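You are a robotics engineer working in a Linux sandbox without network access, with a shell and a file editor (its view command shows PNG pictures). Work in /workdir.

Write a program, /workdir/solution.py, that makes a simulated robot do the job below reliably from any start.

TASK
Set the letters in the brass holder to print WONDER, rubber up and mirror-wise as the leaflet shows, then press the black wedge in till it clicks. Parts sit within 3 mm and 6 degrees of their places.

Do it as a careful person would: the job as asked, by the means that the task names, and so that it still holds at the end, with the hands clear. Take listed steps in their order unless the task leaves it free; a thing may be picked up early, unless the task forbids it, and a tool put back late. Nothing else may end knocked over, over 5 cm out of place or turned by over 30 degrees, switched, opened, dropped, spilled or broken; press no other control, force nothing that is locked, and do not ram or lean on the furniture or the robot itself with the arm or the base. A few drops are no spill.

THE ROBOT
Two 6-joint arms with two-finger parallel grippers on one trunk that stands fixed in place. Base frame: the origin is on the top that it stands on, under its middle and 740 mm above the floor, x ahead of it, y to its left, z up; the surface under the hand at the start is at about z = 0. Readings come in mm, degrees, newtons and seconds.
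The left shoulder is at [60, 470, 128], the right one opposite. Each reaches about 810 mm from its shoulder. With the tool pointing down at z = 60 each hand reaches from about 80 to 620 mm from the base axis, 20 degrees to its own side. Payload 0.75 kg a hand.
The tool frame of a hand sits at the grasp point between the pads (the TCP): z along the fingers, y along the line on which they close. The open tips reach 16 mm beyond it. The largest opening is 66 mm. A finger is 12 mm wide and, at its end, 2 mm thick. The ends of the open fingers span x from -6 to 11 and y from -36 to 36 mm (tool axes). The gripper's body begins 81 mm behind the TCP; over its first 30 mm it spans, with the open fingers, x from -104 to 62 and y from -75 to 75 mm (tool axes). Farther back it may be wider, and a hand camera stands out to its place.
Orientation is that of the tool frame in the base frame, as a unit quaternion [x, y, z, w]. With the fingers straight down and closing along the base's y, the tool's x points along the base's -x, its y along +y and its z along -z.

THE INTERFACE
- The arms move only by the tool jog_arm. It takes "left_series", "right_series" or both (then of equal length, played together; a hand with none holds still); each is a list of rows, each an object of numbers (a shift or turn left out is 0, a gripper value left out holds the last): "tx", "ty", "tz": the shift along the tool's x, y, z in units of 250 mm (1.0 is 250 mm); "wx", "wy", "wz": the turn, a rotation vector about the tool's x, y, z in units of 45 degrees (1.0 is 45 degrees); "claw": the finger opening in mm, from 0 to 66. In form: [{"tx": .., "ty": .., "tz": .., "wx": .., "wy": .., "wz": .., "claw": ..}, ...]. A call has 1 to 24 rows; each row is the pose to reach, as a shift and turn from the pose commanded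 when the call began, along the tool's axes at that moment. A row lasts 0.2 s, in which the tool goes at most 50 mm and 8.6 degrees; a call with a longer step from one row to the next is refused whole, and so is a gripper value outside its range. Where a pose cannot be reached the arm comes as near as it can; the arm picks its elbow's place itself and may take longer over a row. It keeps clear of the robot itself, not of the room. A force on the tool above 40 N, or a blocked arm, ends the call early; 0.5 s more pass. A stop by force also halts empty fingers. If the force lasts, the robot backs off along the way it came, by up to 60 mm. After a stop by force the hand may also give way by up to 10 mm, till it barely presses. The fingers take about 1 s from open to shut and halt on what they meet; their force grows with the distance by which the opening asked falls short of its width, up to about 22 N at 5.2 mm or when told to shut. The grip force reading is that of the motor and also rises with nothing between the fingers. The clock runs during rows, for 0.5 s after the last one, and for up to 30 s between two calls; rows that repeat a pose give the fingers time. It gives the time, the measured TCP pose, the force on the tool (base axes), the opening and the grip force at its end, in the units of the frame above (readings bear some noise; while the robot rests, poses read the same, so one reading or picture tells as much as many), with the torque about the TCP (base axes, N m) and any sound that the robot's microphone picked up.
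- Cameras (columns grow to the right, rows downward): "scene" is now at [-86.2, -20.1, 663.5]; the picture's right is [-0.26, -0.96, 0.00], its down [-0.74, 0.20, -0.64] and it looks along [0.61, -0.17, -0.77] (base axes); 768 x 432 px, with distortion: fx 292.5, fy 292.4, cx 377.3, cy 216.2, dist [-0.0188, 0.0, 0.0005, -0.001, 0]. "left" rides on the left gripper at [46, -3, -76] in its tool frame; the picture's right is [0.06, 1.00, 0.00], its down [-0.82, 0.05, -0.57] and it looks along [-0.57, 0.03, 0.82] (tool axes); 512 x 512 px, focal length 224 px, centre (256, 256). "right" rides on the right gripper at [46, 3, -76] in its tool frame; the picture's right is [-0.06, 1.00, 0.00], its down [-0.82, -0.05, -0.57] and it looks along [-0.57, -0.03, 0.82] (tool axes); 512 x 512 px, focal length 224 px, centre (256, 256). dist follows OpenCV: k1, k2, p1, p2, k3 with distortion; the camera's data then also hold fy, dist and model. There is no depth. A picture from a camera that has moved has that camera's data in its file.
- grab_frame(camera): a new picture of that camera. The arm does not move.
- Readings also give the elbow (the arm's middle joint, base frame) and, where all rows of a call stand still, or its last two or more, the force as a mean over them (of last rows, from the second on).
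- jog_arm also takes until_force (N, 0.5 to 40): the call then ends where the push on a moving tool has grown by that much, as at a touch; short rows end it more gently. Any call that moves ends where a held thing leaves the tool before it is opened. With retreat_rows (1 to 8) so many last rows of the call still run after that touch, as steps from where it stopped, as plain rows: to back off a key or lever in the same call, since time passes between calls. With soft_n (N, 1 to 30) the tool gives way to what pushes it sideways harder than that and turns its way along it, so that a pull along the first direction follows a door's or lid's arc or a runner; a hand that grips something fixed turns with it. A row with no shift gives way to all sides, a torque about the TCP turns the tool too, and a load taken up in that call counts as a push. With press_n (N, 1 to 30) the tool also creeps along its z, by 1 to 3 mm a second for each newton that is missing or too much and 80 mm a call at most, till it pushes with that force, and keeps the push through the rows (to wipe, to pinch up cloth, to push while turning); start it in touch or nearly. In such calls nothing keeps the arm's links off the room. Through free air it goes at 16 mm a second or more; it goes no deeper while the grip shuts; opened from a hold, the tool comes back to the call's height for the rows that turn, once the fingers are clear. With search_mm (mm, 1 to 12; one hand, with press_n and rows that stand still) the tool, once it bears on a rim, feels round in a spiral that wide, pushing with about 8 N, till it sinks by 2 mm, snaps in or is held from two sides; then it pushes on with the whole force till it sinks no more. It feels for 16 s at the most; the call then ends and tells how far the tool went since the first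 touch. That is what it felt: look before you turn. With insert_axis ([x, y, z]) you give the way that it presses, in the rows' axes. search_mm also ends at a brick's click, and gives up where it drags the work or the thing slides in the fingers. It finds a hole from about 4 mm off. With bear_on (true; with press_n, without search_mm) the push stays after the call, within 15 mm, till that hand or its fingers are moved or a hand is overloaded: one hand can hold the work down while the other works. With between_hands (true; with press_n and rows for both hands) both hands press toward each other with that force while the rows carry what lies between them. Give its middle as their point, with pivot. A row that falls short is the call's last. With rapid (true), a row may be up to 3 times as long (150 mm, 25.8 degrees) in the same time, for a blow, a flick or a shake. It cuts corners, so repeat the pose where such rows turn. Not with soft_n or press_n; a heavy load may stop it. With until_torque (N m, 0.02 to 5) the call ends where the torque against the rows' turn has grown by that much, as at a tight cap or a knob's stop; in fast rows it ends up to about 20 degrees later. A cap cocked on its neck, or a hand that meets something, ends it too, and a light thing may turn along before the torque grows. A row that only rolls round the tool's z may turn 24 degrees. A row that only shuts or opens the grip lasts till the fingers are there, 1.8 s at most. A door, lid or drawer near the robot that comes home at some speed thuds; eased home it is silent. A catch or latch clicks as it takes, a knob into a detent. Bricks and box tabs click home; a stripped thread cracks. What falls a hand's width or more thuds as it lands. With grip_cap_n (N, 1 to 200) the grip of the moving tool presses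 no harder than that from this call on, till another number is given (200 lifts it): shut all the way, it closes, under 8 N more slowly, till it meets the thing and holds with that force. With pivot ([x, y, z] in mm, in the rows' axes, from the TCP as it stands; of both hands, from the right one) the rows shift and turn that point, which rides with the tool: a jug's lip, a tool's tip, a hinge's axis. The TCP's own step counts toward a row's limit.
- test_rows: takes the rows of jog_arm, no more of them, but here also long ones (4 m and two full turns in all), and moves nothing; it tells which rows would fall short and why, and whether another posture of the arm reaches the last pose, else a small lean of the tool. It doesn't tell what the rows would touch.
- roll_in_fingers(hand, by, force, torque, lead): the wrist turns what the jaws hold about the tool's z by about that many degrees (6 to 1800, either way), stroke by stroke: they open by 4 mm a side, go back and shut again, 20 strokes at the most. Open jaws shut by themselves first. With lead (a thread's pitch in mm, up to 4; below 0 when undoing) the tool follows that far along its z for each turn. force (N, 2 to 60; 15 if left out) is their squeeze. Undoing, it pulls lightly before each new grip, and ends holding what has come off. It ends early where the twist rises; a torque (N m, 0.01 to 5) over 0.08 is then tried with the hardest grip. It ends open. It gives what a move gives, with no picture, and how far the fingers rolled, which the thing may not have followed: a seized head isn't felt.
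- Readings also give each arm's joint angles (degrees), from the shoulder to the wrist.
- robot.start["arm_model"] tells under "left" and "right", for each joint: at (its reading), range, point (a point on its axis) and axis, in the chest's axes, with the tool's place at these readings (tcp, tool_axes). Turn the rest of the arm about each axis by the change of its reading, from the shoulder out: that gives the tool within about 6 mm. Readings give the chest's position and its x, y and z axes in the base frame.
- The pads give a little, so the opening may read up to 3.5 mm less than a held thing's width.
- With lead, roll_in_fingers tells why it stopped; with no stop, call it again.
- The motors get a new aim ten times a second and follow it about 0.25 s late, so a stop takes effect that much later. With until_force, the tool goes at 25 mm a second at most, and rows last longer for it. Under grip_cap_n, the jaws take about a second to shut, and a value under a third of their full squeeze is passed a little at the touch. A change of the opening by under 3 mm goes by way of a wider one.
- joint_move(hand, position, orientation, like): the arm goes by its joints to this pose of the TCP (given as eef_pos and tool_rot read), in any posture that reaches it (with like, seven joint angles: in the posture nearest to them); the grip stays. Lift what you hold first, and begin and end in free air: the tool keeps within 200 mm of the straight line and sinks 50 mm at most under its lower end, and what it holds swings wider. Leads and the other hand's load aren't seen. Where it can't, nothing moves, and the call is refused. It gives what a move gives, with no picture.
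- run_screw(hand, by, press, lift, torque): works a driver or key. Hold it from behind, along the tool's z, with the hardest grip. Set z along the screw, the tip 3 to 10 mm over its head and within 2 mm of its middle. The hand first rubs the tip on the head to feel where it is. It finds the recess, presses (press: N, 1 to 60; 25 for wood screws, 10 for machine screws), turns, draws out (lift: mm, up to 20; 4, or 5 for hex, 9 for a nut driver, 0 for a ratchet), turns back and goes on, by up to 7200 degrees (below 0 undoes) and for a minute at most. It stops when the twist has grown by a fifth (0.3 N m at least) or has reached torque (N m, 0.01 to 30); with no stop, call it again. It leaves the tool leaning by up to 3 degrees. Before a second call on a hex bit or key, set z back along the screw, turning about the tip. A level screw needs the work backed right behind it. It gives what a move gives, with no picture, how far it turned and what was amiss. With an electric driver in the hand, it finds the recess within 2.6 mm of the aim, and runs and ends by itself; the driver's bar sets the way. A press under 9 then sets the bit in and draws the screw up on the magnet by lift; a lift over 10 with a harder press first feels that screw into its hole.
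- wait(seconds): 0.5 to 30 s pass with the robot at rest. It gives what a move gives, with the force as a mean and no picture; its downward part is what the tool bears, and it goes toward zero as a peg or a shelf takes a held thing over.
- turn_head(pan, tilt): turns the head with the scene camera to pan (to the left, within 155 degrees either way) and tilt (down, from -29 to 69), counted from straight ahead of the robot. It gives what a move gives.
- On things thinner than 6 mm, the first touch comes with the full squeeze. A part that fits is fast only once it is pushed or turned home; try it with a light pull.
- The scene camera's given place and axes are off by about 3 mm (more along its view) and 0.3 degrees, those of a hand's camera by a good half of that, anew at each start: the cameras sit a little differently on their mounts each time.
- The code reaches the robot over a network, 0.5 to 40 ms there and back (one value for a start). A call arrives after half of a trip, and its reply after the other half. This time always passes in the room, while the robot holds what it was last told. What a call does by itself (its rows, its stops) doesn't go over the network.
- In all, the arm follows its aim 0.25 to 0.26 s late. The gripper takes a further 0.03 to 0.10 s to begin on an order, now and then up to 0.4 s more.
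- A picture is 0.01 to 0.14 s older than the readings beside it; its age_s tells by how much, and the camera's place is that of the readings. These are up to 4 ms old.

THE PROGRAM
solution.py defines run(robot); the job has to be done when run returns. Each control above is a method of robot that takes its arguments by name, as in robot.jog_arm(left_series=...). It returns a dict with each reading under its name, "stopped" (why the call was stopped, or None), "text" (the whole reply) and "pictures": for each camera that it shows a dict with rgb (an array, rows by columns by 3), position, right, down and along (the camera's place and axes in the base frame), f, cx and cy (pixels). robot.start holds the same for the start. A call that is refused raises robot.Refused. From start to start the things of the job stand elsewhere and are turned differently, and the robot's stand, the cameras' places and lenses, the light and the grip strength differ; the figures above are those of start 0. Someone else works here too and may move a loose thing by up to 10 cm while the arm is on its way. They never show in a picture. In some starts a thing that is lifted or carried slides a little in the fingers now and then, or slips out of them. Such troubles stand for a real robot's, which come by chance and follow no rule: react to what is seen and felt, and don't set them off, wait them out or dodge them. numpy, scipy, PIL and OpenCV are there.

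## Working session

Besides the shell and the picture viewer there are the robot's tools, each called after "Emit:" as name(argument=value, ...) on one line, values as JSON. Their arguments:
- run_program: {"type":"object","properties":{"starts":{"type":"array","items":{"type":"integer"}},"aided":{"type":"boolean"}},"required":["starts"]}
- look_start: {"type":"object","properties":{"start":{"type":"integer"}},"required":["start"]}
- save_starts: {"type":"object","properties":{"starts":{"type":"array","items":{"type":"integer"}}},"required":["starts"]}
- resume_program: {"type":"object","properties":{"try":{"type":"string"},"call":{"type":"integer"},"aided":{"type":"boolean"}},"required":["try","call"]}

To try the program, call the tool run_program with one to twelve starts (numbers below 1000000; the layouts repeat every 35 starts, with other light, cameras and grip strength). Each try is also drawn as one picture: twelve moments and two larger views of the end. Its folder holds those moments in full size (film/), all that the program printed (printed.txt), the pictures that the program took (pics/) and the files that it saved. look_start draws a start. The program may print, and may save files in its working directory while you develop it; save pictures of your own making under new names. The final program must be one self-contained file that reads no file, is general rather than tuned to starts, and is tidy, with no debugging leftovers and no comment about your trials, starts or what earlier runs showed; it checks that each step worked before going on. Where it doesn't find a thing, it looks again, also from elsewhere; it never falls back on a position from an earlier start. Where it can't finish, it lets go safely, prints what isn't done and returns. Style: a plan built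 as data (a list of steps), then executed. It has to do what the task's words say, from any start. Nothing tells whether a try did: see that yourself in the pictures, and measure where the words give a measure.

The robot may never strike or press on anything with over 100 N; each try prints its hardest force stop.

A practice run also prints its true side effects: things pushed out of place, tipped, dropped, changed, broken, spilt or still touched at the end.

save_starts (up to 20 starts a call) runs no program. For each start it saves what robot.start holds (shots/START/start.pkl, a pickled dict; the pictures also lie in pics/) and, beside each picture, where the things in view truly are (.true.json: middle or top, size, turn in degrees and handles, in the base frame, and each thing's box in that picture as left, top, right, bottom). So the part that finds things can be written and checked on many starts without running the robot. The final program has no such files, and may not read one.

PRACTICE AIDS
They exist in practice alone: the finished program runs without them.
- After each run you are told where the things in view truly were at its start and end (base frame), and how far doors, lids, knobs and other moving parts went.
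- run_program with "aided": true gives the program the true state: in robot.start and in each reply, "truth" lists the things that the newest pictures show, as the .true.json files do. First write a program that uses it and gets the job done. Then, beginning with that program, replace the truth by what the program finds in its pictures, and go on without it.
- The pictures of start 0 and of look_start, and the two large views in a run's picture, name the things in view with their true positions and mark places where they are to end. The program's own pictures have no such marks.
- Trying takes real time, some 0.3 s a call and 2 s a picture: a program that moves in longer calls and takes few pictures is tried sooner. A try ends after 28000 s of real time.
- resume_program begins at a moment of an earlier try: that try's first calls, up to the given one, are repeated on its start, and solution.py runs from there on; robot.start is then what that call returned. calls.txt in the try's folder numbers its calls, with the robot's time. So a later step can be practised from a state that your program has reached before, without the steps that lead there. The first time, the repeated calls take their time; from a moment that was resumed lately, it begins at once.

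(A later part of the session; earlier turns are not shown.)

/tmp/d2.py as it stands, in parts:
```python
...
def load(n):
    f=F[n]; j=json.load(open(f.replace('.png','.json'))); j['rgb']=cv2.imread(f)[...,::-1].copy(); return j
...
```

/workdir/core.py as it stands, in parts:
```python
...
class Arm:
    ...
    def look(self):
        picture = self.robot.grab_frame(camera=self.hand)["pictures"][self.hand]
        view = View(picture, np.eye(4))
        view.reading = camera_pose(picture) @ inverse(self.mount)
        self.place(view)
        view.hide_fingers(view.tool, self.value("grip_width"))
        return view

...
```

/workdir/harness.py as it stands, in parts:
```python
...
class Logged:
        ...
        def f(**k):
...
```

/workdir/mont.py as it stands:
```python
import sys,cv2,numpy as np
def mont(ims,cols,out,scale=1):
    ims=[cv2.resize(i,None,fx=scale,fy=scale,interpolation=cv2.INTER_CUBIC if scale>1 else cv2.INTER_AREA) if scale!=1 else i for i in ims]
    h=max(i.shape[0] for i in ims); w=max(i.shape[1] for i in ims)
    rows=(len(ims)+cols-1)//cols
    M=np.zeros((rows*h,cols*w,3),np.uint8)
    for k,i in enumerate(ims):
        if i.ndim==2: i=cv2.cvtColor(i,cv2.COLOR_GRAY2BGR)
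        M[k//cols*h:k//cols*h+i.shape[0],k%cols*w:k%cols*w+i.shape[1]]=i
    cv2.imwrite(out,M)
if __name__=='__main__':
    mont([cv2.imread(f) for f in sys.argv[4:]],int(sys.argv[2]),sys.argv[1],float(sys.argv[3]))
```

Emit:
run_program(starts=[0,1,2,3,5,6], aided=true)

```text
start 0: the program ran to its end; ended at 60 s after 170 calls; force stops 0; side effects: letter r is still touched; picture: runs/017_start0/film.png
truly, at the start (base frame, mm): brass letter holder middle [235.0, -272.0, 12.0], turned 178.0 degrees; letter r stamp middle [136.0, -375.0, 16.0], turned -94.0 degrees; letter e stamp middle [486.0, -43.0, 16.0], turned -175.0 degrees; letter d stamp middle [317.0, -208.0, 16.0], turned 33.0 degrees; letter n stamp middle [350.0, -257.0, 16.0], turned 27.0 degrees; letter o stamp middle [288.0, -494.0, 16.0], turned -105.0 degrees; letter w stamp middle [234.0, -133.0, 16.0], turned 35.0 degrees; locking wedge middle [280.0, -387.0, 14.0], turned -150.0 degrees; letter a stamp middle [268.0, -20.0, 16.0], turned -90.0 degrees; letter s stamp middle [338.0, -410.0, 16.0], turned -90.0 degrees; brass finial middle [413.0, 220.0, 15.0], turned -90.0 degrees; plum paint tub middle [678.0, -495.0, 23.0], turned -105.0 degrees; leaflet middle [631.0, -218.0, 133.0], turned -89.0 degrees; brass finial middle [413.0, 270.0, 15.0], turned -90.0 degrees; shrine roof middle [298.0, 320.0, 22.0], turned -90.0 degrees; shrine column middle [423.0, 335.0, 69.0], turned -90.0 degrees
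truly, at the end (base frame, mm): brass letter holder middle [235.0, -272.0, 12.0], turned 178.0 degrees; letter r stamp middle [389.0, -472.0, 212.0], turned -176.0 degrees; letter e stamp middle [486.0, -43.0, 16.0], turned -175.0 degrees; letter d stamp middle [317.0, -208.0, 16.0], turned 33.0 degrees; letter n stamp middle [350.0, -257.0, 16.0], turned 27.0 degrees; letter o stamp middle [288.0, -494.0, 16.0], turned -105.0 degrees; letter w stamp middle [234.0, -133.0, 16.0], turned 35.0 degrees; locking wedge middle [280.0, -387.0, 14.0], turned -150.0 degrees; shrine column middle [423.0, 395.0, 69.0], turned -90.0 degrees; shrine column middle [423.0, 335.0, 69.0], turned -90.0 degrees; letter s stamp middle [338.0, -410.0, 16.0], turned -90.0 degrees; shrine plinth middle [318.0, 545.0, 10.0], turned -90.0 degrees; column stand middle [423.0, 365.0, 10.0], turned -90.0 degrees; leaflet middle [627.0, 545.0, 133.0], turned -90.0 degrees; shrine roof middle [298.0, 320.0, 22.0], turned -90.0 degrees; brass finial middle [413.0, 270.0, 15.0], turned -90.0 degrees
Trying to set the R: there is no room to put the R down.
Trying to set the R: there is no room to put the R down.
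Trying to set the R: there is no room to put the R down.
Trying to set the R: there is no room to put the R down.
Trying to set the R: there is no room to put the R down.
Trying to set the R: there is no room to put the R down.
Trying to set the R: there is no room to put the R down.
While letting go: there is no room to put the R down.
Not done: set the R; set the E; set the D; set the N; set the O; set the W; set the wedge; press the wedge in till it clicks; check the row; take the hands away.
calls 170 clock 59.7 cpu 5

start 1: the program ran to its end; ended at 456 s after 285 calls; force stops 0; side effects: none; picture: runs/017_start1/film.png
truly, at the start (base frame, mm): brass letter holder middle [299.0, -206.0, 12.0], turned -153.0 degrees; letter r stamp middle [399.0, -77.0, 16.0], turned -17.0 degrees; letter e stamp middle [356.0, 132.0, 16.0], turned 19.0 degrees; letter d stamp middle [165.0, -225.0, 16.0], turned -144.0 degrees; letter n stamp middle [244.0, -400.0, 16.0], turned -80.0 degrees; letter o stamp middle [291.0, -360.0, 16.0], turned -122.0 degrees; letter w stamp middle [242.0, -121.0, 16.0], turned 170.0 degrees; locking wedge middle [319.0, 14.0, 14.0], turned 15.0 degrees; shrine column middle [423.0, 395.0, 69.0], turned -90.0 degrees; shrine column middle [423.0, 335.0, 69.0], turned -90.0 degrees; letter s stamp middle [338.0, -410.0, 16.0], turned -90.0 degrees; shrine plinth middle [318.0, 545.0, 10.0], turned -90.0 degrees; column stand middle [423.0, 365.0, 10.0], turned -90.0 degrees; leaflet middle [626.0, 545.0, 133.0], turned -90.0 degrees; shrine roof middle [298.0, 320.0, 22.0], turned -90.0 degrees; brass finial middle [413.0, 270.0, 15.0], turned -90.0 degrees
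truly, at the end (base frame, mm): brass letter holder middle [300.0, -206.0, 12.0], turned -153.0 degrees; letter r stamp middle [352.0, -179.0, 27.0], turned -153.0 degrees; letter e stamp middle [337.0, -186.0, 27.0], turned -153.0 degrees; letter d stamp middle [323.0, -194.0, 27.0], turned -153.0 degrees; letter n stamp middle [306.0, -203.0, 27.0], turned 27.0 degrees; letter o stamp middle [288.0, -212.0, 27.0], turned 27.0 degrees; letter w stamp middle [267.0, -223.0, 27.0], turned -153.0 degrees; locking wedge middle [319.0, 14.0, 14.0], turned 15.0 degrees; shrine column middle [423.0, 395.0, 69.0], turned -90.0 degrees; shrine column middle [423.0, 335.0, 69.0], turned -90.0 degrees; letter s stamp middle [338.0, -410.0, 16.0], turned -90.0 degrees; shrine plinth middle [318.0, 545.0, 10.0], turned -90.0 degrees; column stand middle [423.0, 365.0, 10.0], turned -90.0 degrees; leaflet middle [626.0, 545.0, 133.0], turned -90.0 degrees; shrine roof middle [298.0, 320.0, 22.0], turned -90.0 degrees; brass finial middle [413.0, 270.0, 15.0], turned -90.0 degrees
Trying to set the R: the R does not enter the channel.
Trying to set the wedge: the wedge is no longer there.
Trying to set the wedge: the wedge is no longer there.
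Trying to set the wedge: the wedge is no longer there.
Trying to set the wedge: the wedge is no longer there.
Trying to set the wedge: the wedge is no longer there.
Trying to set the wedge: the wedge is no longer there.
Trying to set the wedge: the wedge is no longer there.
Not done: set the wedge; press the wedge in till it clicks; check the row; take the hands away.
calls 285 clock 455.6 cpu 9

start 2: the program ran to its end; ended at 404 s after 262 calls; force stops 0; side effects: none; picture: runs/017_start2/film.png
truly, at the start (base frame, mm): brass letter holder middle [298.0, -189.0, 12.0], turned -82.0 degrees; letter r stamp middle [424.0, -357.0, 16.0], turned 88.0 degrees; letter e stamp middle [448.0, -74.0, 16.0], turned -31.0 degrees; letter d stamp middle [396.0, -93.0, 16.0], turned -177.0 degrees; letter n stamp middle [265.0, -359.0, 16.0], turned -176.0 degrees; letter o stamp middle [345.0, -60.0, 16.0], turned -23.0 degrees; letter w stamp middle [93.0, -111.0, 16.0], turned 70.0 degrees; locking wedge middle [181.0, -51.0, 14.0], turned -1.0 degrees; shrine column middle [423.0, 395.0, 69.0], turned -90.0 degrees; shrine column middle [423.0, 335.0, 69.0], turned -90.0 degrees; letter s stamp middle [338.0, -410.0, 16.0], turned -90.0 degrees; shrine plinth middle [318.0, 545.0, 10.0], turned -90.0 degrees; column stand middle [423.0, 365.0, 10.0], turned -90.0 degrees; leaflet middle [627.0, 545.0, 133.0], turned -90.0 degrees; shrine roof middle [298.0, 320.0, 22.0], turned -90.0 degrees; brass finial middle [413.0, 270.0, 15.0], turned -90.0 degrees
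truly, at the end (base frame, mm): brass letter holder middle [298.0, -189.0, 12.0], turned -81.0 degrees; letter r stamp middle [289.0, -131.0, 27.0], turned -82.0 degrees; letter e stamp middle [292.0, -147.0, 27.0], turned -82.0 degrees; letter d stamp middle [294.0, -163.0, 27.0], turned -82.0 degrees; letter n stamp middle [297.0, -181.0, 27.0], turned 99.0 degrees; letter o stamp middle [300.0, -202.0, 27.0], turned 99.0 degrees; letter w stamp middle [304.0, -226.0, 27.0], turned -81.0 degrees; locking wedge middle [181.0, -51.0, 14.0], turned -1.0 degrees; shrine column middle [423.0, 395.0, 69.0], turned -90.0 degrees; letter s stamp middle [338.0, -410.0, 16.0], turned -90.0 degrees; shrine column middle [423.0, 335.0, 69.0], turned -90.0 degrees; shrine plinth middle [318.0, 545.0, 10.0], turned -90.0 degrees; column stand middle [423.0, 365.0, 10.0], turned -90.0 degrees; leaflet middle [627.0, 545.0, 133.0], turned -90.0 degrees; shrine roof middle [298.0, 320.0, 22.0], turned -90.0 degrees; brass finial middle [413.0, 270.0, 15.0], turned -90.0 degrees
Trying to set the N: the N is not where it was.
Trying to set the wedge: the wedge is no longer there.
Trying to set the wedge: the wedge is no longer there.
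Trying to set the wedge: the wedge is no longer there.
Trying to set the wedge: the wedge is no longer there.
Trying to set the wedge: the wedge is no longer there.
Trying to set the wedge: the wedge is no longer there.
Trying to set the wedge: the wedge is no longer there.
Not done: set the wedge; press the wedge in till it clicks; check the row; take the hands away.
calls 262 clock 404.3 cpu 10

start 3: the program ran to its end; ended at 351 s after 251 calls; force stops 0; side effects: none; picture: runs/017_start3/film.png
truly, at the start (base frame, mm): brass letter holder middle [265.0, -253.0, 12.0], turned -111.0 degrees; letter r stamp middle [373.0, -453.0, 16.0], turned 107.0 degrees; letter e stamp middle [408.0, -151.0, 16.0], turned -3.0 degrees; letter d stamp middle [385.0, -69.0, 16.0], turned 125.0 degrees; letter n stamp middle [463.0, -214.0, 16.0], turned -39.0 degrees; letter o stamp middle [301.0, -129.0, 16.0], turned -125.0 degrees; letter w stamp middle [431.0, -65.0, 16.0], turned 173.0 degrees; locking wedge middle [363.0, -238.0, 14.0], turned 48.0 degrees; shrine column middle [423.0, 395.0, 69.0], turned -90.0 degrees; shrine column middle [423.0, 335.0, 69.0], turned -90.0 degrees; shrine plinth middle [318.0, 545.0, 10.0], turned -90.0 degrees; column stand middle [423.0, 365.0, 10.0], turned -90.0 degrees; leaflet middle [626.0, 545.0, 133.0], turned -90.0 degrees; shrine roof middle [298.0, 320.0, 22.0], turned -90.0 degrees; brass finial middle [413.0, 270.0, 15.0], turned -90.0 degrees; letter s stamp middle [338.0, -410.0, 16.0], turned -90.0 degrees
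truly, at the end (base frame, mm): brass letter holder middle [266.0, -251.0, 12.0], turned -111.0 degrees; letter r stamp middle [287.0, -197.0, 27.0], turned -111.0 degrees; letter e stamp middle [282.0, -211.0, 27.0], turned -111.0 degrees; letter d stamp middle [276.0, -227.0, 27.0], turned -111.0 degrees; letter n stamp middle [269.0, -244.0, 27.0], turned -111.0 degrees; letter o stamp middle [262.0, -264.0, 27.0], turned 69.0 degrees; letter w stamp middle [253.0, -286.0, 27.0], turned -111.0 degrees; locking wedge middle [245.0, -307.0, 25.0], turned -110.0 degrees; shrine column middle [423.0, 395.0, 69.0], turned -90.0 degrees; shrine column middle [423.0, 335.0, 69.0], turned -90.0 degrees; shrine plinth middle [318.0, 545.0, 10.0], turned -90.0 degrees; column stand middle [423.0, 365.0, 10.0], turned -90.0 degrees; letter s stamp middle [338.0, -410.0, 16.0], turned -90.0 degrees; leaflet middle [626.0, 545.0, 133.0], turned -90.0 degrees; shrine roof middle [298.0, 320.0, 22.0], turned -90.0 degrees; brass finial middle [413.0, 270.0, 15.0], turned -90.0 degrees
Trying to set the N: the N does not enter the channel.
Trying to set the N: the N has left the fingers.
WONDER is set and the wedge has clicked.
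calls 251 clock 350.9 cpu 8

start 5: the program ran to its end; ended at 319 s after 188 calls; force stops 0; side effects: none; picture: runs/017_start5/film.png
truly, at the start (base frame, mm): brass letter holder middle [223.0, 115.0, 12.0], turned -83.0 degrees; letter r stamp middle [434.0, -168.0, 16.0], turned -56.0 degrees; letter e stamp middle [298.0, -27.0, 16.0], turned 71.0 degrees; letter d stamp middle [337.0, -178.0, 16.0], turned -19.0 degrees; letter n stamp middle [196.0, -427.0, 16.0], turned 129.0 degrees; letter o stamp middle [137.0, -186.0, 16.0], turned 55.0 degrees; letter w stamp middle [424.0, -9.0, 16.0], turned -138.0 degrees; locking wedge middle [306.0, -84.0, 14.0], turned -116.0 degrees; leaflet middle [573.0, -193.0, 133.0], turned -92.0 degrees; brass finial middle [363.0, 220.0, 15.0], turned -90.0 degrees; letter a stamp middle [218.0, -20.0, 16.0], turned -90.0 degrees; brass finial middle [363.0, 270.0, 15.0], turned -90.0 degrees; shrine column middle [373.0, 335.0, 69.0], turned -90.0 degrees; letter s stamp middle [288.0, -410.0, 16.0], turned -90.0 degrees; shrine roof middle [248.0, 320.0, 22.0], turned -90.0 degrees; moss paint tub middle [628.0, 105.0, 23.0], turned -90.0 degrees
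truly, at the end (base frame, mm): brass letter holder middle [222.0, 119.0, 12.0], turned -83.0 degrees; letter r stamp middle [214.0, 177.0, 27.0], turned -82.0 degrees; letter e stamp middle [217.0, 161.0, 27.0], turned -82.0 degrees; letter d stamp middle [200.0, -121.0, 16.0], turned -83.0 degrees; letter n stamp middle [196.0, -427.0, 16.0], turned 129.0 degrees; letter o stamp middle [137.0, -186.0, 16.0], turned 55.0 degrees; letter w stamp middle [424.0, -9.0, 16.0], turned -138.0 degrees; locking wedge middle [306.0, -84.0, 14.0], turned -116.0 degrees; shrine column middle [373.0, 395.0, 69.0], turned -90.0 degrees; shrine column middle [373.0, 335.0, 69.0], turned -90.0 degrees; leaflet middle [577.0, 545.0, 133.0], turned -90.0 degrees; column stand middle [373.0, 365.0, 10.0], turned -90.0 degrees; letter s stamp middle [288.0, -410.0, 16.0], turned -90.0 degrees; shrine plinth middle [268.0, 545.0, 10.0], turned -90.0 degrees; brass finial middle [363.0, 270.0, 15.0], turned -90.0 degrees; shrine roof middle [248.0, 320.0, 22.0], turned -90.0 degrees
Trying to set the E: the E does not enter the channel.
Trying to set the D: the holder is not where it was.
Trying to set the D: the holder is not where it was.
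Trying to set the D: the holder is not where it was.
Trying to set the D: the holder is not where it was.
Trying to set the D: the holder is not where it was.
Trying to set the D: the holder is not where it was.
Trying to set the D: the holder is not where it was.
Not done: set the D; set the N; set the O; set the W; set the wedge; press the wedge in till it clicks; check the row; take the hands away.
calls 188 clock 318.6 cpu 8

start 6: the program ran to its end; ended at 627 s after 611 calls; force stops 0; side effects: none; picture: runs/017_start6/film.png
truly, at the start (base frame, mm): brass letter holder middle [197.0, -231.0, 12.0], turned -4.0 degrees; letter r stamp middle [190.0, -409.0, 16.0], turned 79.0 degrees; letter e stamp middle [399.0, -200.0, 16.0], turned 141.0 degrees; letter d stamp middle [290.0, -136.0, 16.0], turned -93.0 degrees; letter n stamp middle [305.0, -218.0, 16.0], turned 131.0 degrees; letter o stamp middle [414.0, -158.0, 16.0], turned -70.0 degrees; letter w stamp middle [351.0, -115.0, 16.0], turned 156.0 degrees; locking wedge middle [352.0, -217.0, 14.0], turned 78.0 degrees; shrine column middle [423.0, 395.0, 69.0], turned -90.0 degrees; shrine column middle [423.0, 335.0, 69.0], turned -90.0 degrees; shrine plinth middle [318.0, 545.0, 10.0], turned -90.0 degrees; column stand middle [423.0, 365.0, 10.0], turned -90.0 degrees; leaflet middle [626.0, 545.0, 133.0], turned -90.0 degrees; shrine roof middle [298.0, 320.0, 22.0], turned -90.0 degrees; brass finial middle [413.0, 270.0, 15.0], turned -90.0 degrees; brass finial middle [413.0, 220.0, 15.0], turned -90.0 degrees
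truly, at the end (base frame, mm): brass letter holder middle [191.0, -231.0, 12.0], turned -5.0 degrees; letter r stamp middle [142.0, -227.0, 19.0], turned -12.0 degrees; letter e stamp middle [399.0, -200.0, 16.0], turned 141.0 degrees; letter d stamp middle [290.0, -136.0, 16.0], turned -93.0 degrees; letter n stamp middle [305.0, -218.0, 16.0], turned 131.0 degrees; letter o stamp middle [414.0, -158.0, 16.0], turned -70.0 degrees; letter w stamp middle [351.0, -115.0, 16.0], turned 156.0 degrees; locking wedge middle [352.0, -217.0, 14.0], turned 78.0 degrees; shrine column middle [423.0, 395.0, 69.0], turned -90.0 degrees; shrine column middle [423.0, 335.0, 69.0], turned -90.0 degrees; letter s stamp middle [338.0, -410.0, 16.0], turned -90.0 degrees; shrine plinth middle [318.0, 545.0, 10.0], turned -90.0 degrees; column stand middle [423.0, 365.0, 10.0], turned -90.0 degrees; leaflet middle [626.0, 545.0, 133.0], turned -90.0 degrees; shrine roof middle [298.0, 320.0, 22.0], turned -90.0 degrees; brass finial middle [413.0, 270.0, 15.0], turned -90.0 degrees
Trying to set the R: the fingers do not get round the R.
Trying to set the R: the R does not enter the channel.
Trying to set the R: the R is not in its place.
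Trying to set the R: the R is no longer there.
Trying to set the R: the R is nowhere to be seen.
Trying to set the R: the R is nowhere to be seen.
Trying to set the R: the R is nowhere to be seen.
Not done: set the R; set the E; set the D; set the N; set the O; set the W; set the wedge; press the wedge in till it clicks; check the row; take the hands away.
calls 611 clock 626.7 cpu 18
```

```bash
cd /workdir; cut -c1-170 runs/017_start0/res.txt | grep -v study | head -14; echo; cut -c1-170 runs/017_start1/res.txt | grep -v study| sed -n '3,24p'; grep -n -A8 'pick wedge' runs/017_start1/res.txt | cut -c1-200 | head -12;  grep -n -B3 -A3 '!!' runs/017_start2/res.txt | cut -c1-200 | head -24
```

```text
  6     7  survey ->  strangers [(492, -47), (342, -414), (293, -498), (354, -261), (322, -212), (416, 214), (239, -138), (275, -24), (140, -379), (284, -389)] H [ 240.1 
  8    10  sight_holder -> [ 239.1 -265.9   -2.1] [ -0.    0.  174.1] 
  8    10  pick R
 77    35  pick -> None right w 35.1 hold None
 77    35  pick R
147    39   sight_piece -> [ 136.  -374.9   -0.8] [ -0.    0.  -98.1] true [ 136. -375.    0.] [ -0.  -0. -94.]
150    42   sight_piece -> [ 134.7 -374.9   -1.7] [ -0.    0.  -97.8] true [ 136. -375.    0.] [ -0.  -0. -94.]
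154    47     SLID [-7.4  0.1 -2.7] [-0.3 24.8 -0.4] {}
154    47  pick -> R right w 21.0 hold [-18.1  -0.3  29.1] [-163.7   -0.4  -73.9]
154    47  put_down R
154    47   !! put_down there is no room to put the R down
154    47  recover 
160    52  survey -> D(318,-205,29) N(348,-257,23) W(240,-123,31) A(269,-18,-94) E(488,-40,-179) S(338,-412,85) O(289,-491,70) wedge(284,-396,21) strangers [(199, -296), 
160    52  put_down R

  7     8  pick R
 17    19   sight_piece -> [399.7 -75.2  -1.8] [  0.   -0.  -18.6] true [399. -77.   0.] [  0.   0. -17.]
 19    22   sight_piece -> [399.3 -75.4  -1. ] [  0.   -0.  -18.4] true [399. -77.   0.] [  0.   0. -17.]
 24    28  pick -> R right w 20.8 hold [-1.8 -0.3 31.8] [-179.5    0.1    1. ]
 24    28  insert R
 26    33   sight_holder -> piece [-35.7   1.4  58.4] [ 0.2 -0.2 -1.4] TRUE R dxyz [-36.2   1.2  59. ] yaw -1 tilt 1
 30    37   sight_holder -> piece [ 7.3  2.2 28.2] [ 5.2 -0.4 -0.2] TRUE R dxyz [ 7.2  0.4 28. ] yaw 0 tilt 6
 35    43     push piece [ 5.8  4.3 21.2] [4.7 0.8 0. ] F [ 0.1 -0.2  7.4] w 20.8
 36    45     push piece [ 5.1  3.7 21.3] [ 5.4  0.2 -0.8] F [5.8 3.8 9. ] w 20.8
 37    46     push piece [ 3.7  1.8 22. ] [ 0.5 -0.4 -0.3] F [ 0.   1.4 11.7] w 20.8
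 37    46   !! insert the R does not enter the channel
 37    46  recover 
 41    52  survey -> W(241,-120,166) D(156,-220,-147) wedge(321,11,11) E(357,133,17) A(268,-13,-92) strangers [(344, -407), (296, -358), (249, -397), (414, 220)] H [ 299.
 41    52  insert R
 43    56   sight_holder -> piece [-34.3   0.5  64.9] [-0.2  1.   0. ] TRUE R dxyz [-34.4   0.3  65. ] yaw 0 tilt 1
 46    60   sight_holder -> piece [ 5.3 -4.4 28.8] [-4.7  0.1 -0.2] TRUE R dxyz [ 5.4 -3.2 29. ] yaw 0 tilt 4
 48    62     push piece [ 6.  -2.  18.6] [-5.1  1.1  0.3] F [-2.   0.1  0.6] w 20.8
 49    64     push piece [ 5.8 -0.7 18.3] [-5.2  1.1  0.6] F [-2.3 -1.7  0.4] w 20.8
 50    65     push piece [ 7.9  0.1 14.1] [-0.  -0.   0.1] F [ 2.2 -0.6 -0.1] w 20.8
 51    66     push piece [ 5.3 -0.1  9.8] [0.2 0.3 0.3] F [1.1 0.2 2.4] w 20.8
 52    69     push piece [-0.  -0.4  9.7] [ 0.  -0.4  0.2] F [5.6 0.9 3.2] w 20.8
 57    76  sight_holder -> [ 301.5 -204.9   -0. ] [  -0.    -0.  -154.6] 
118:220   309  pick wedge
119-223   317   study -> S(337,-410,88) A(268,-18,-92) strangers [(414, 220), (327, 224)] off [ 0.  -0.2 -0.2 -1.4 -0.4 -2.1]
120-223   317   !! pick the wedge is no longer there
121-223   317  recover 
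122-227   325  survey -> S(337,-410,88) A(268,-18,-92) strangers [(327, 224), (414, 220), (322, 15)] H [ 300.7 -205.5   -0.7] [  -0.    -0.  -154.1]
123:227   325  pick wedge
124-230   331   study -> S(337,-410,88) A(266,-20,-91) wedge(319,13,13) strangers [(327, 224), (414, 220)] off [ 0.  -0.2 -0.2 -1.4 -0.4 -2.1]
125-233   339   study -> S(337,-410,88) A(267,-18,-91) strangers [(327, 224), (414, 220)] off [-0.  -0.2 -0.2 -1.4 -0.4 -2.2]
126-233   339   !! pick the wedge is no longer there
127-233   339  recover 
128-237   347  survey -> S(337,-410,88) A(267,-18,-91) strangers [(327, 224), (414, 220), (322, 15)] H [ 300.7 -205.5   -0.7] [  -0.    -0.  -154.1]
129:237   347  pick wedge
58-107   145  pick N
59-110   151   study -> A(267,-21,-89) wedge(180,-51,0) W(91,-113,70) S(338,-409,89) O(344,-60,157) N(264,-356,3) strangers [(256, 227)] off [-0.  -0.  -0.  -2.5 -0.2  0.4]
60-110   151     fit sight_piece 0.50 n12 a3 [-1.   0.  -2.7] [-0.  -0.  -0.3]
61:110   151   !! pick the N is not where it was
62-110   151  recover 
63-114   159  survey -> A(267,-21,-89) wedge(180,-51,0) W(91,-113,70) S(338,-409,89) O(344,-60,157) N(264,-356,3) strangers [(256, 227)] H [ 296.5 -189.    -0.5] [ -0.    0.  -81.6]
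64-114   159  pick N
--
111-201   287  misplaced -> [] TRUE W dxyz [ 0.3  0.1 11. ] yaw 0 tilt 0
112-201   287  pick wedge
113-204   295   study -> A(267,-21,-89) S(338,-409,89) strangers [(256, 227)] off [-0.   0.   0.  -2.6 -0.1  0.7]
114:204   295   !! pick the wedge is no longer there
115-204   295  recover 
116-208   302  survey -> A(267,-21,-89) S(338,-409,89) strangers [(256, 227), (265, -199), (175, -49)] H [ 296.5 -188.9   -0.9] [ -0.    0.  -81.7]
117-208   302  pick wedge
118-210   306   study -> A(267,-21,-89) S(338,-409,89) strangers [(256, 227), (175, -49)] off [-0.   0.   0.  -2.6 -0.1  0.7]
119-212   308   study -> S(338,-409,89) A(268,-22,-90) wedge(179,-53,0) strangers [(256, 227)] off [-0.   0.   0.  -2.6 -0.1  0.7]
120-214   312   study -> S(338,-409,89) A(268,-22,-90) strangers [(256, 227)] off [-0.   0.   0.  -2.6 -0.1  0.7]
121:214   312   !! pick the wedge is no longer there
122-214   312  recover 
123-218   320  survey -> S(338,-409,89) A(268,-22,-90) strangers [(256, 227), (267, -214), (175, -49)] H [ 296.5 -188.9   -0.9] [ -0.    0.  -81.7]
124-218   320  pick wedge
125-220   323   study -> S(338,-409,89) A(268,-22,-90) strangers [(256, 227), (175, -49)] off [-0.   0.   0.  -2.6 -0.1  0.7]
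126-222   326   study -> S(338,-409,89) A(268,-21,-90) wedge(179,-53,0) strangers [(256, 227)] off [-0.   0.   0.  -2.6 -0.1  0.7]
```

```bash
cd /workdir && cat > pic.py <<'E'
# pic.py run:n1,n2 run:n3 ... : montage of the pictures taken by (or last before) those call numbers
import sys,pickle,glob,cv2
from mont import mont
def files(run):
    st,log=pickle.load(open(f'runs/{run}/log.pkl','rb'))
    fs=sorted((f for f in glob.glob(f'runs/{run}/pics/*.png') if not f.split('/')[-1].startswith('000')),key=lambda f:int(f.split('/')[-1].split('_')[0]))
    ns=[l[0] for l in log if l[1]=='grab_frame']
    return dict(zip(ns,fs[len(fs)-len(ns):]))
def full(run): return run if '_' in run else sorted(glob.glob(f'runs/{int(run.split(".")[0]):03d}_start{run.split(".")[1]}'))[0][5:]
if __name__=='__main__':
    ims=[]
    for a in sys.argv[1:]:
        run,ns=a.split(':'); F=files(full(run))
        for n in ns.split(','):
            k=max(k for k in F if k<=int(n)); im=cv2.imread(F[k]); im=im[:330,56:456] if im.shape[0]==512 else cv2.resize(im[:,120:644],(400,330)); im=im.copy(); cv2.putText(im,run+':'+str(k),(5,20),0,0.6,(0,255,0),2); ims.append(im)
    mont(ims,min(4 if len(ims)>6 or len(ims)==4 else 3,len(ims)),'my/m1.png',1 if len(ims)>2 else 1.5)
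E
python3 pic.py 17.0:150,154 17.1:223,230,30 17.2:110,204,212
```

```text
(no output)
```

View /workdir/my/m1.png

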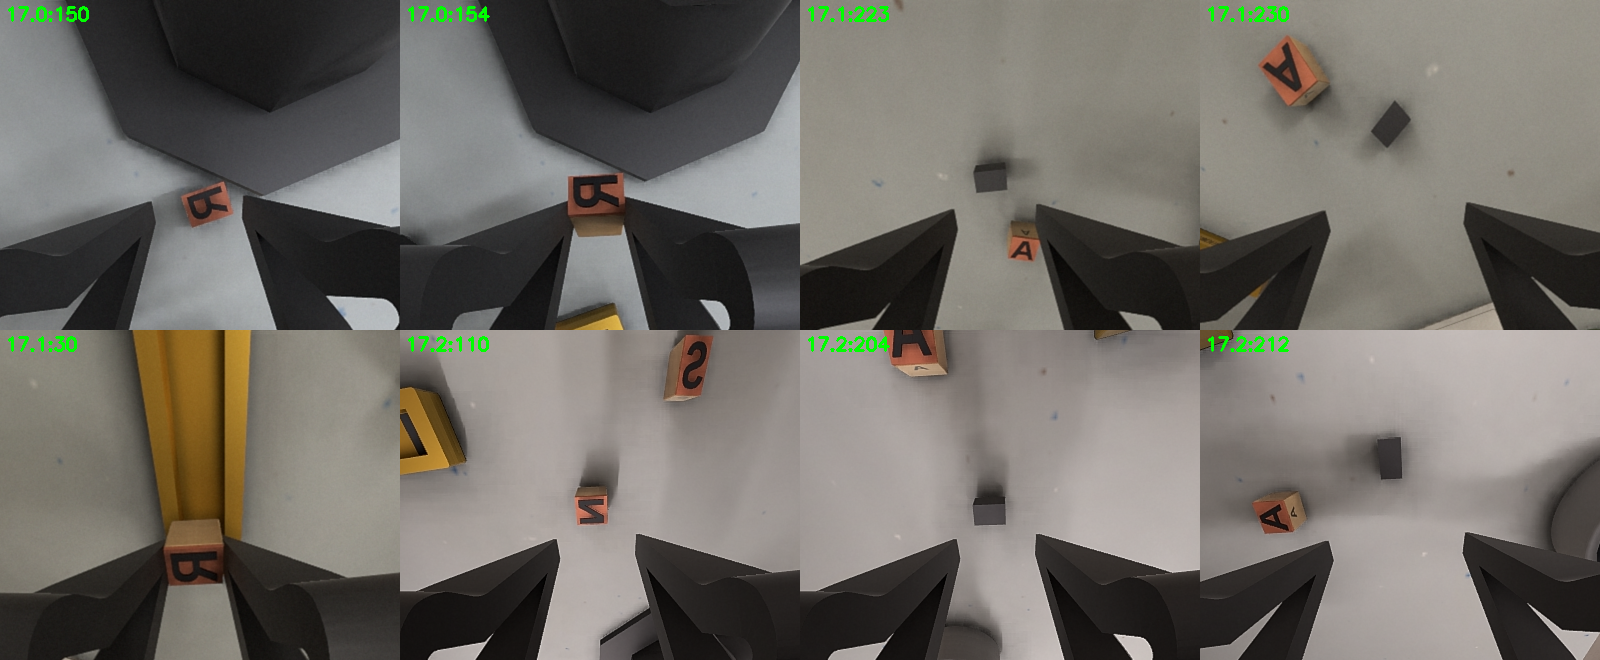

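```bash
cd /workdir && grep -v study runs/017_start3/res.txt | grep -A34 'insert N' | head -44| cut -c1-150; echo; grep -v study runs/017_start5/res.txt | cut -c1-150 | grep -A48 'insert E' | head -56
```

```text
105   146  insert N
107   150   sight_holder -> piece [27.7  2.2 60.2] [ 0.1 -0.1 -0.5] TRUE N dxyz [27.9  3.4 61. ] yaw 0 tilt 0
111   154   sight_holder -> piece [ 7.   3.3 28.7] [ 5.1  0.3 -0.1] TRUE N dxyz [ 7.   1.9 29. ] yaw 0 tilt 5
113   157     push piece [ 5.5  4.3 21.2] [5.4 0.5 0.1] F [ 1.2 -2.2  7.2] w 20.7
114   159     push piece [ 5.1  4.2 21.2] [ 5.7  0.8 -0.3] F [-0.3  2.5  7.3] w 20.7
115   160     push piece [ 4.   3.2 21.4] [ 0.7  0.7 -0.2] F [ 8.3 -2.8 19.2] w 20.7
115   160   !! insert the N does not enter the channel
115   160  recover 
117   165  HEARD thud [-3.0, -0.4, -1.5] [0.3, 0.0, 0.1]
117   165  recover 
119   166  survey -> wedge(363,-242,50) A(262,-19,-86) S(335,-411,92) W(424,-61,175) O(301,-135,57) strangers [(388, -445)] H [ 266.4 -249.6   -1.2] [
119   166  pick N
123   170   sight_piece -> [ 387.9 -449.3   -1.8] [0.  0.  6.2] true [ 386. -449.    0.] [0. 0. 4.]
125   172   sight_piece -> [ 388.1 -449.6   -2.8] [0.  0.  6.1] true [ 386. -449.    0.] [0. 0. 4.]
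129   177  pick -> N right w 20.7 hold [ 2.9  0.2 33.4] [  0.3 179.7  -0.3]
129   177  insert N
131   181     SLID [-0.1  0.3 -1.6] [ 0.1 -1.1 -0.1] {'on_brass': True}
131   181   sight_holder -> piece [-10.7   1.6  60.2] [ 0.5 -1.  -0.2] TRUE N dxyz [-9.7  0.8 60. ] yaw 0 tilt 1
134   186     settle left 2.1 of 2.0 after 2
135   186   sight_holder -> piece [ 4.1 -2.2 28.9] [-4.7  0.6 -0.2] TRUE N dxyz [ 5.9 -0.7 29. ] yaw 0 tilt 5
139   191     push piece [ 4.1 -2.5 21.3] [-4.7  0.6 -0.2] F [-0.5 -0.1  4.1] w 20.7
140   192     push piece [ 5.6  1.  19.9] [-5.   0.1  0.3] F [ 1.6 -3.3  1. ] w 20.7
141   194     push piece [ 5.3  1.1 17.5] [0.  0.4 0. ] F [-1.9  0.1  0.6] w 20.7
142   195     push piece [ 5.4  1.1 10.7] [0.1 0.2 0.2] F [-0.4 -0.   0.8] w 20.7
143   198     push piece [-1.4  1.3 11.3] [-0.  -0.4 -0.4] F [ 5.7 -1.6  1.7] w 20.7
148   205  sight_holder -> [ 264.9 -252.6   -1.4] [  -0.     0.  -108.6] 
148   205  misplaced -> [] TRUE N dxyz [ 1.1  0.7 11. ] yaw 0 tilt 0
148   205  pick O
150   209   sight_piece -> [ 300.3 -127.9   -2.9] [ 0.   0.  57.3] true [ 301. -129.    0.] [  -0.   -0. -125.]
152   211   sight_piece -> [ 301.1 -127.6   -3.4] [ 0.   0.  57.6] true [ 301. -129.    0.] [  -0.   -0. -125.]
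156   216  pick -> O right w 20.7 hold [ 3.3  0.3 32.2] [  -0.2 -180.     0.7]
156   216  insert O
159   223   sight_holder -> piece [-28.6   0.9  59.5] [0.5 0.  0.2] TRUE O dxyz [-28.1   0.6  61. ] yaw 0 tilt 0
163   227   sight_holder -> piece [ 4.3 -2.6 27.9] [-4.8  0.6  0.3] TRUE O dxyz [ 5.8 -1.4 29. ] yaw 0 tilt 5
165   230     push piece [ 5.6 -3.6 20. ] [-5.   0.5 -0.1] F [ 0.5 -0.   4.3] w 20.7
166   232     push piece [ 6.1  0.7 18.6] [-4.9 -0.   0.5] F [ 1.  -3.7  0.8] w 20.7
167   233     push piece [ 4.8  1.  16.4] [0.2 0.2 0.2] F [-2.5  0.7 -1.2] w 20.7
168   235     push piece [ 6.2  0.5 10.6] [ 0.   0.2 -0.6] F [-1.1  0.9  1.2] w 20.7
169   237     push piece [-1.1  1.5 11.3] [ 0.  -0.2 -0.2] F [ 5.4 -1.5  0.7] w 20.7
174   244  sight_holder -> [ 264.9 -252.7   -1.5] [  -0.     0.  -108.9] 
174   244  misplaced -> [] TRUE O dxyz [ 0.7  0.9 11. ] yaw 0 tilt 0
174   244  pick W
176   247   sight_piece -> [431.1 -66.6  -2.2] [  0.    0.  174.6] true [431. -65.   0.] [  0.   0. 173.]
178   250   sight_piece -> [430.8 -66.5  -3.3] [  0.    0.  174.6] true [431. -65.   0.] [  0.   0. 173.]

 80   118  insert E
 83   124   sight_holder -> piece [17.9  3.5 62.6] [ 0.1 -0.5  1.3] TRUE E dxyz [16.6  6.3 62. ] yaw 2 tilt 3
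 87   129     settle left 3.9 of 2.0 after 2
 88   129   sight_holder -> piece [ 6.9  6.4 30.5] [ 5.1 -0.6  0.2] TRUE E dxyz [ 3.5  5.9 30. ] yaw 0 tilt 3
 93   135     settle left 4.1 of 1.0 after 5
 94   137     push piece [ 8.5  4.6 24.7] [ 5.3 -0.6  0.1] F [ 0.3 -0.3  1.2] w 20.8
 95   138     push piece [ 8.1  2.7 22.4] [ 5.6 -1.4  0.7] F [2.  1.6 3.8] w 20.8
 96   139     push piece [ 7.6 -0.6 20.6] [ 0.2 -0.6  0.2] F [-2.2  0.2 -0.4] w 20.8
 96   139   !! insert the E does not enter the channel
 96   139  recover 
101   148  survey -> D(336,-179,-17) W(421,-5,-136) O(143,-201,55) wedge(314,-91,65) A(224,-32,-87) strangers [(361, 220), (293, -403), (201, -419), (
101   148  insert E
104   154     SLID [-0.1  0.2 -4.5] [ 0.6 -0.1 -0.4] {'on_brass': True}
104   154   sight_holder -> piece [16.6 -2.5 63.8] [ 1.1 -1.4 -0.7] TRUE E dxyz [15.9  0.3 64. ] yaw 0 tilt 2
108   158   sight_holder -> piece [ 7.6 -0.4 30.8] [-4.3 -1.3  0.3] TRUE E dxyz [ 8.1  2.3 29. ] yaw 1 tilt 7
113   164     settle left 2.1 of 1.0 after 5
114   166     push piece [ 7.6 -2.8 24.5] [-4.6 -0.8 -0. ] F [-0.1  0.1  1.3] w 20.8
115   167     push piece [ 6.9 -0.7 20.7] [-5.1 -0.3 -0.3] F [-2.4 -2.4 -0.7] w 20.8
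116   168     push piece [ 5.4 -1.3 15.2] [-0.2  1.   0.1] F [ 3.4 -0.1 -0.4] w 20.8
117   169     push piece [ 5.7 -1.6 12.5] [ 0.2 -0.2 -0.1] F [ 1.5 -1.   5.1] w 20.8
118   172     push piece [ 0.8 -1.4 17.9] [ 0.2 -1.1 -0.3] F [ 5.9  1.  -0.7] w 20.8
119   174     push piece [-2.  -2.2 18.4] [ 0.2 -1.1 -0.4] F [ 6.7  1.  -1.5] w 20.8
124   182  sight_holder -> [231.8 111.9  -0.9] [ -0.    0.  -81.6] 
124   182  misplaced -> [] TRUE E dxyz [ 0.8  0.2 11. ] yaw 1 tilt 0
124   182  pick D
129   194   sight_piece -> [ 336.5 -176.2   -2.3] [  0.   -0.  -17.9] true [ 337. -178.    0.] [  0.   0. -19.]
131   196   sight_piece -> [ 336.7 -175.4   -1.3] [  0.   -0.  -17.5] true [ 337. -178.    0.] [  0.   0. -19.]
136   202  pick -> D right w 20.8 hold [ 1.6 -0.3 33.2] [-175.1   -0.2   37.7]
136   202  insert D
138   206     SLID [-0.1  0.  -2.1] [ 0.   0.5 -0.3] {'on_brass': True}
138   206   !! insert the holder is not where it was
138   206  recover 
142   215  survey -> W(421,-5,-136) O(143,-201,55) wedge(314,-91,65) A(224,-32,-87) strangers [(361, 220), (293, -403), (201, -419), (223, 197)] H [23
142   215  insert D
145   223   !! insert the holder is not where it was
145   223  recover 
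149   232  survey -> W(421,-5,-136) O(143,-201,55) wedge(314,-91,65) A(224,-32,-87) strangers [(293, -403), (201, -420), (361, 220), (223, 198)] H [23
149   232  insert D
152   240     SLID [-4.4  0.2 -8.9] [0.6 6.1 0.6] {'on_brass': True}
152   240   !! insert the holder is not where it was
152   240  recover 
156   249  survey -> W(421,-5,-136) O(143,-201,55) wedge(314,-91,65) A(224,-32,-87) strangers [(361, 220), (293, -403), (201, -420), (223, 197)] H [23
156   249  insert D
159   256     SLID [-1.6  0.3 -4.4] [0.1 0.7 0. ] {'on_brass': True}
159   256   !! insert the holder is not where it was
159   256  recover 
163   265  survey -> W(421,-5,-136) O(143,-201,55) wedge(314,-91,65) A(224,-32,-87) strangers [(361, 220), (292, -402), (201, -420), (223, 197)] H [23
163   265  insert D
166   272   !! insert the holder is not where it was
166   272  recover 
170   281  survey -> W(421,-5,-136) O(143,-201,55) wedge(314,-91,65) A(224,-32,-87) strangers [(361, 220), (293, -402), (201, -419), (223, 197)] H [23
170   281  insert D
173   288   !! insert the holder is not where it was
173   288  recover 
177   296  survey -> W(421,-5,-136) O(143,-201,55) wedge(314,-91,65) A(224,-32,-87) strangers [(361, 220), (293, -403), (201, -420), (223, 197)] H [23
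177   296  insert D
```

```bash
cd /workdir && grep -v study runs/017_start6/res.txt | cut -c1-160 | head -50
```

```text
  5     4  survey ->  strangers [(341, -410), (416, -157), (402, -199), (353, -114), (307, -217), (292, -134), (191, -408), (271, -18), (317, 227), (353, -216)]
  7     7  sight_holder -> [ 194.6 -211.8   -3.2] [ -0.   -0.  175.4] 
  7     7  pick R
 99    28  pick -> None right w 35.1 hold None
 99    28  pick R
193    41   sight_piece -> [ 179.6 -401.4   -7.5] [ 0.   0.  80.2] true [ 190. -409.    0.] [ 0.  0. 79.]
194    43   SHORT ["right hand out of reach, approached as far as the arm can: row 6 (row 6: the arm would meet the robot's body; short by 5.0 mm and 0.0 degree
195    44   SHORT ["right hand out of reach, approached as far as the arm can: row 1 (row 1: the arm would meet the robot's body; short by 6.0 mm and 1.0 degree
195    44     settle left 3.9 of 2.5 after 2
196    44   sight_piece -> [ 178.2 -401.4   -7.5] [ 0.   0.  80.6] true [ 190. -409.    0.] [ 0.  0. 79.]
197    44   SHORT ["right hand out of reach, approached as far as the arm can: row 1 (row 1: the arm would meet the robot's body; short by 10.0 mm and 0.0 degre
198    45   SHORT ["right hand out of reach, approached as far as the arm can: row 1 (row 1: the arm would meet the robot's body; short by 8.0 mm and 0.0 degree
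199    46   SHORT ["right hand out of reach, approached as far as the arm can: row 1 (row 1: the arm would meet the robot's body; short by 10.0 mm and 0.0 degre
200    47   SHORT ["right hand out of reach, approached as far as the arm can: row 1 (row 1: the arm would meet the robot's body; short by 11.0 mm and 0.0 degre
200    47     settle left 28.6 of 1.3 after 4
200    47   !! pick the fingers do not get round the R
200    47  recover 
209    57  survey -> N(303,-208,130) O(412,-147,110) wedge(349,-207,78) D(286,-125,-92) E(397,-190,141) A(263,-9,-89) W(348,-106,156) S(339,-407,90) R(179,-401,
209    57  pick R
270    62   sight_piece -> [ 188.7 -404.1   -2.4] [-0.   0.  79.1] true [ 190. -409.    0.] [ 0.  0. 79.]
273    66   sight_piece -> [ 189.1 -404.7   -4.5] [-0.   0.  79.7] true [ 190. -409.    0.] [ 0.  0. 79.]
277    71     SLID [-0.3  4.   0.4] [ 7.4  0.3 -0.5] {}
277    71  pick -> R right w 15.3 hold [ 0.2 -6.6 31.6] [-117.8 -119.   -17.5]
277    71  put_down R
280    75     SLID [-0.1  1.4 -1.2] [ 3.5  0.2 -0.1] {}
284    81     push piece [ 49.  140.    0.3] [ 0.2  0.3 83.7] F [ 0.1 -3.8 11.3] w 15.3
287    86  put_down -> N(303,-208,130) O(412,-147,110) wedge(349,-207,78) D(286,-125,-92) E(397,-190,141) A(263,-9,-89) W(348,-106,156) S(338,-404,90) R(200,-90
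287    86  pick R
289    89   sight_piece -> [203.1 -88.5  -1.2] [-0.  -0.  80.5] true [209. -99.   0.] [ 0.  0. 79.]
292    93   sight_piece -> [203.1 -88.6  -1.9] [-0.  -0.  80.7] true [209. -99.   0.] [ 0.  0. 79.]
298   100     SLID [-1.3  0.2  1.1] [ 1.  -0.  -0.2] {}
298   100  pick -> R right w 20.8 hold [ 3.9  0.4 31.2] [   0.3 -179.9    1.6]
298   100  insert R
300   104   sight_holder -> piece [39.  -9.3 58.6] [-0.6  0.4 -0.7] TRUE R dxyz [39.2 -9.4 58. ] yaw -1 tilt 1
304   108   sight_holder -> piece [ 5.6  3.1 27.4] [4.6 0.1 0. ] TRUE R dxyz [ 5.4  1.3 26. ] yaw 0 tilt 4
305   110     push piece [ 6.6  4.7 22. ] [ 5.6 -0.2  0.4] F [-1.9 -6.9 24.6] w 20.8
306   111     push piece [ 6.6  4.5 22.3] [ 6. -0. -0.] F [-0.   4.9  9.3] w 20.8
307   113     push piece [ 6.   4.2 21.6] [1.8 0.1 0.1] F [-2.6 -5.5 21.9] w 20.8
307   113   !! insert the R does not enter the channel
307   113  recover 
311   120  survey -> N(303,-208,130) O(412,-147,110) wedge(349,-207,78) E(397,-190,141) A(261,-7,-90) W(348,-106,156) S(338,-404,90) D(285,-124,-91) strangers [
311   120  insert R
313   124   sight_holder -> piece [31.  -2.1 63.3] [-0.3  0.1  0.2] TRUE R dxyz [31.7 -1.9 63. ] yaw 0 tilt 1
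315   126     settle left 3.9 of 2.0 after 2
317   128     SLID [14.5  0.3 -3.5] [  0.1 -30.2   0.4] {'on_brass': True}
317   128   sight_holder -> piece [20.5 -4.  25.3] [ -5.  -30.1   1.8] TRUE R dxyz [ 6.7 -3.6 21. ] yaw 0 tilt 6
321   134     push piece [ 5.2 -4.2 19.7] [-5.   0.3  0.4] F [1.1 1.8 2.7] w 20.8
322   135     push piece [ 7.1 -0.5 18.6] [-5.4  0.5 -0.2] F [ 0.8 -3.3  2.8] w 20.8
323   137     push piece [ 9.   1.2 17.9] [ 0.3 -0.1 -0.3] F [4.4 0.9 5.8] w 20.8
324   138     push piece [12.4  1.  13. ] [ 0.6 -0.1 -0.7] F [ 7.3 -4.1 16.6] w 20.8
```

```bash
cd /workdir && python3 pic.py 17.6:313,317,333,340 17.5:104,138,152,173; grep -v study runs/017_start6/res.txt | cut -c1-160 | sed -n '51,62p'
```

```text
325   142     push piece [ 9.3  0.5 16.2] [ 0.5 -1.2 -1. ] F [9.9 1.4 4.6] w 20.8
326   147     push piece [ 6.2  1.3 16.7] [ 0.5 -0.9 -1.4] F [9.3 1.8 4.5] w 20.8
327   152     push piece [ 2.6  1.7 16.9] [ 0.6 -1.  -1.5] F [10.2  1.3  6.8] w 20.8
332   159  sight_holder -> [ 185.9 -221.6   -0.7] [-0. -0. -4.] 
332   159  misplaced -> ['R'] TRUE R dxyz [ 9.4 -0.3 11. ] yaw -7 tilt 90
332   159  recover 
335   164  survey -> N(303,-208,130) O(412,-147,110) wedge(349,-207,78) E(397,-190,141) A(261,-7,-90) W(348,-106,156) S(338,-404,90) D(285,-124,-91) R(127,-217,
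335   164  pick R
338   171   !! pick the R is no longer there
338   171  recover 
342   179  survey -> N(303,-208,130) O(412,-147,110) wedge(349,-207,78) E(397,-190,141) A(261,-7,-90) W(348,-106,156) S(338,-404,90) D(285,-124,-91) strangers [
342   179  pick R
```

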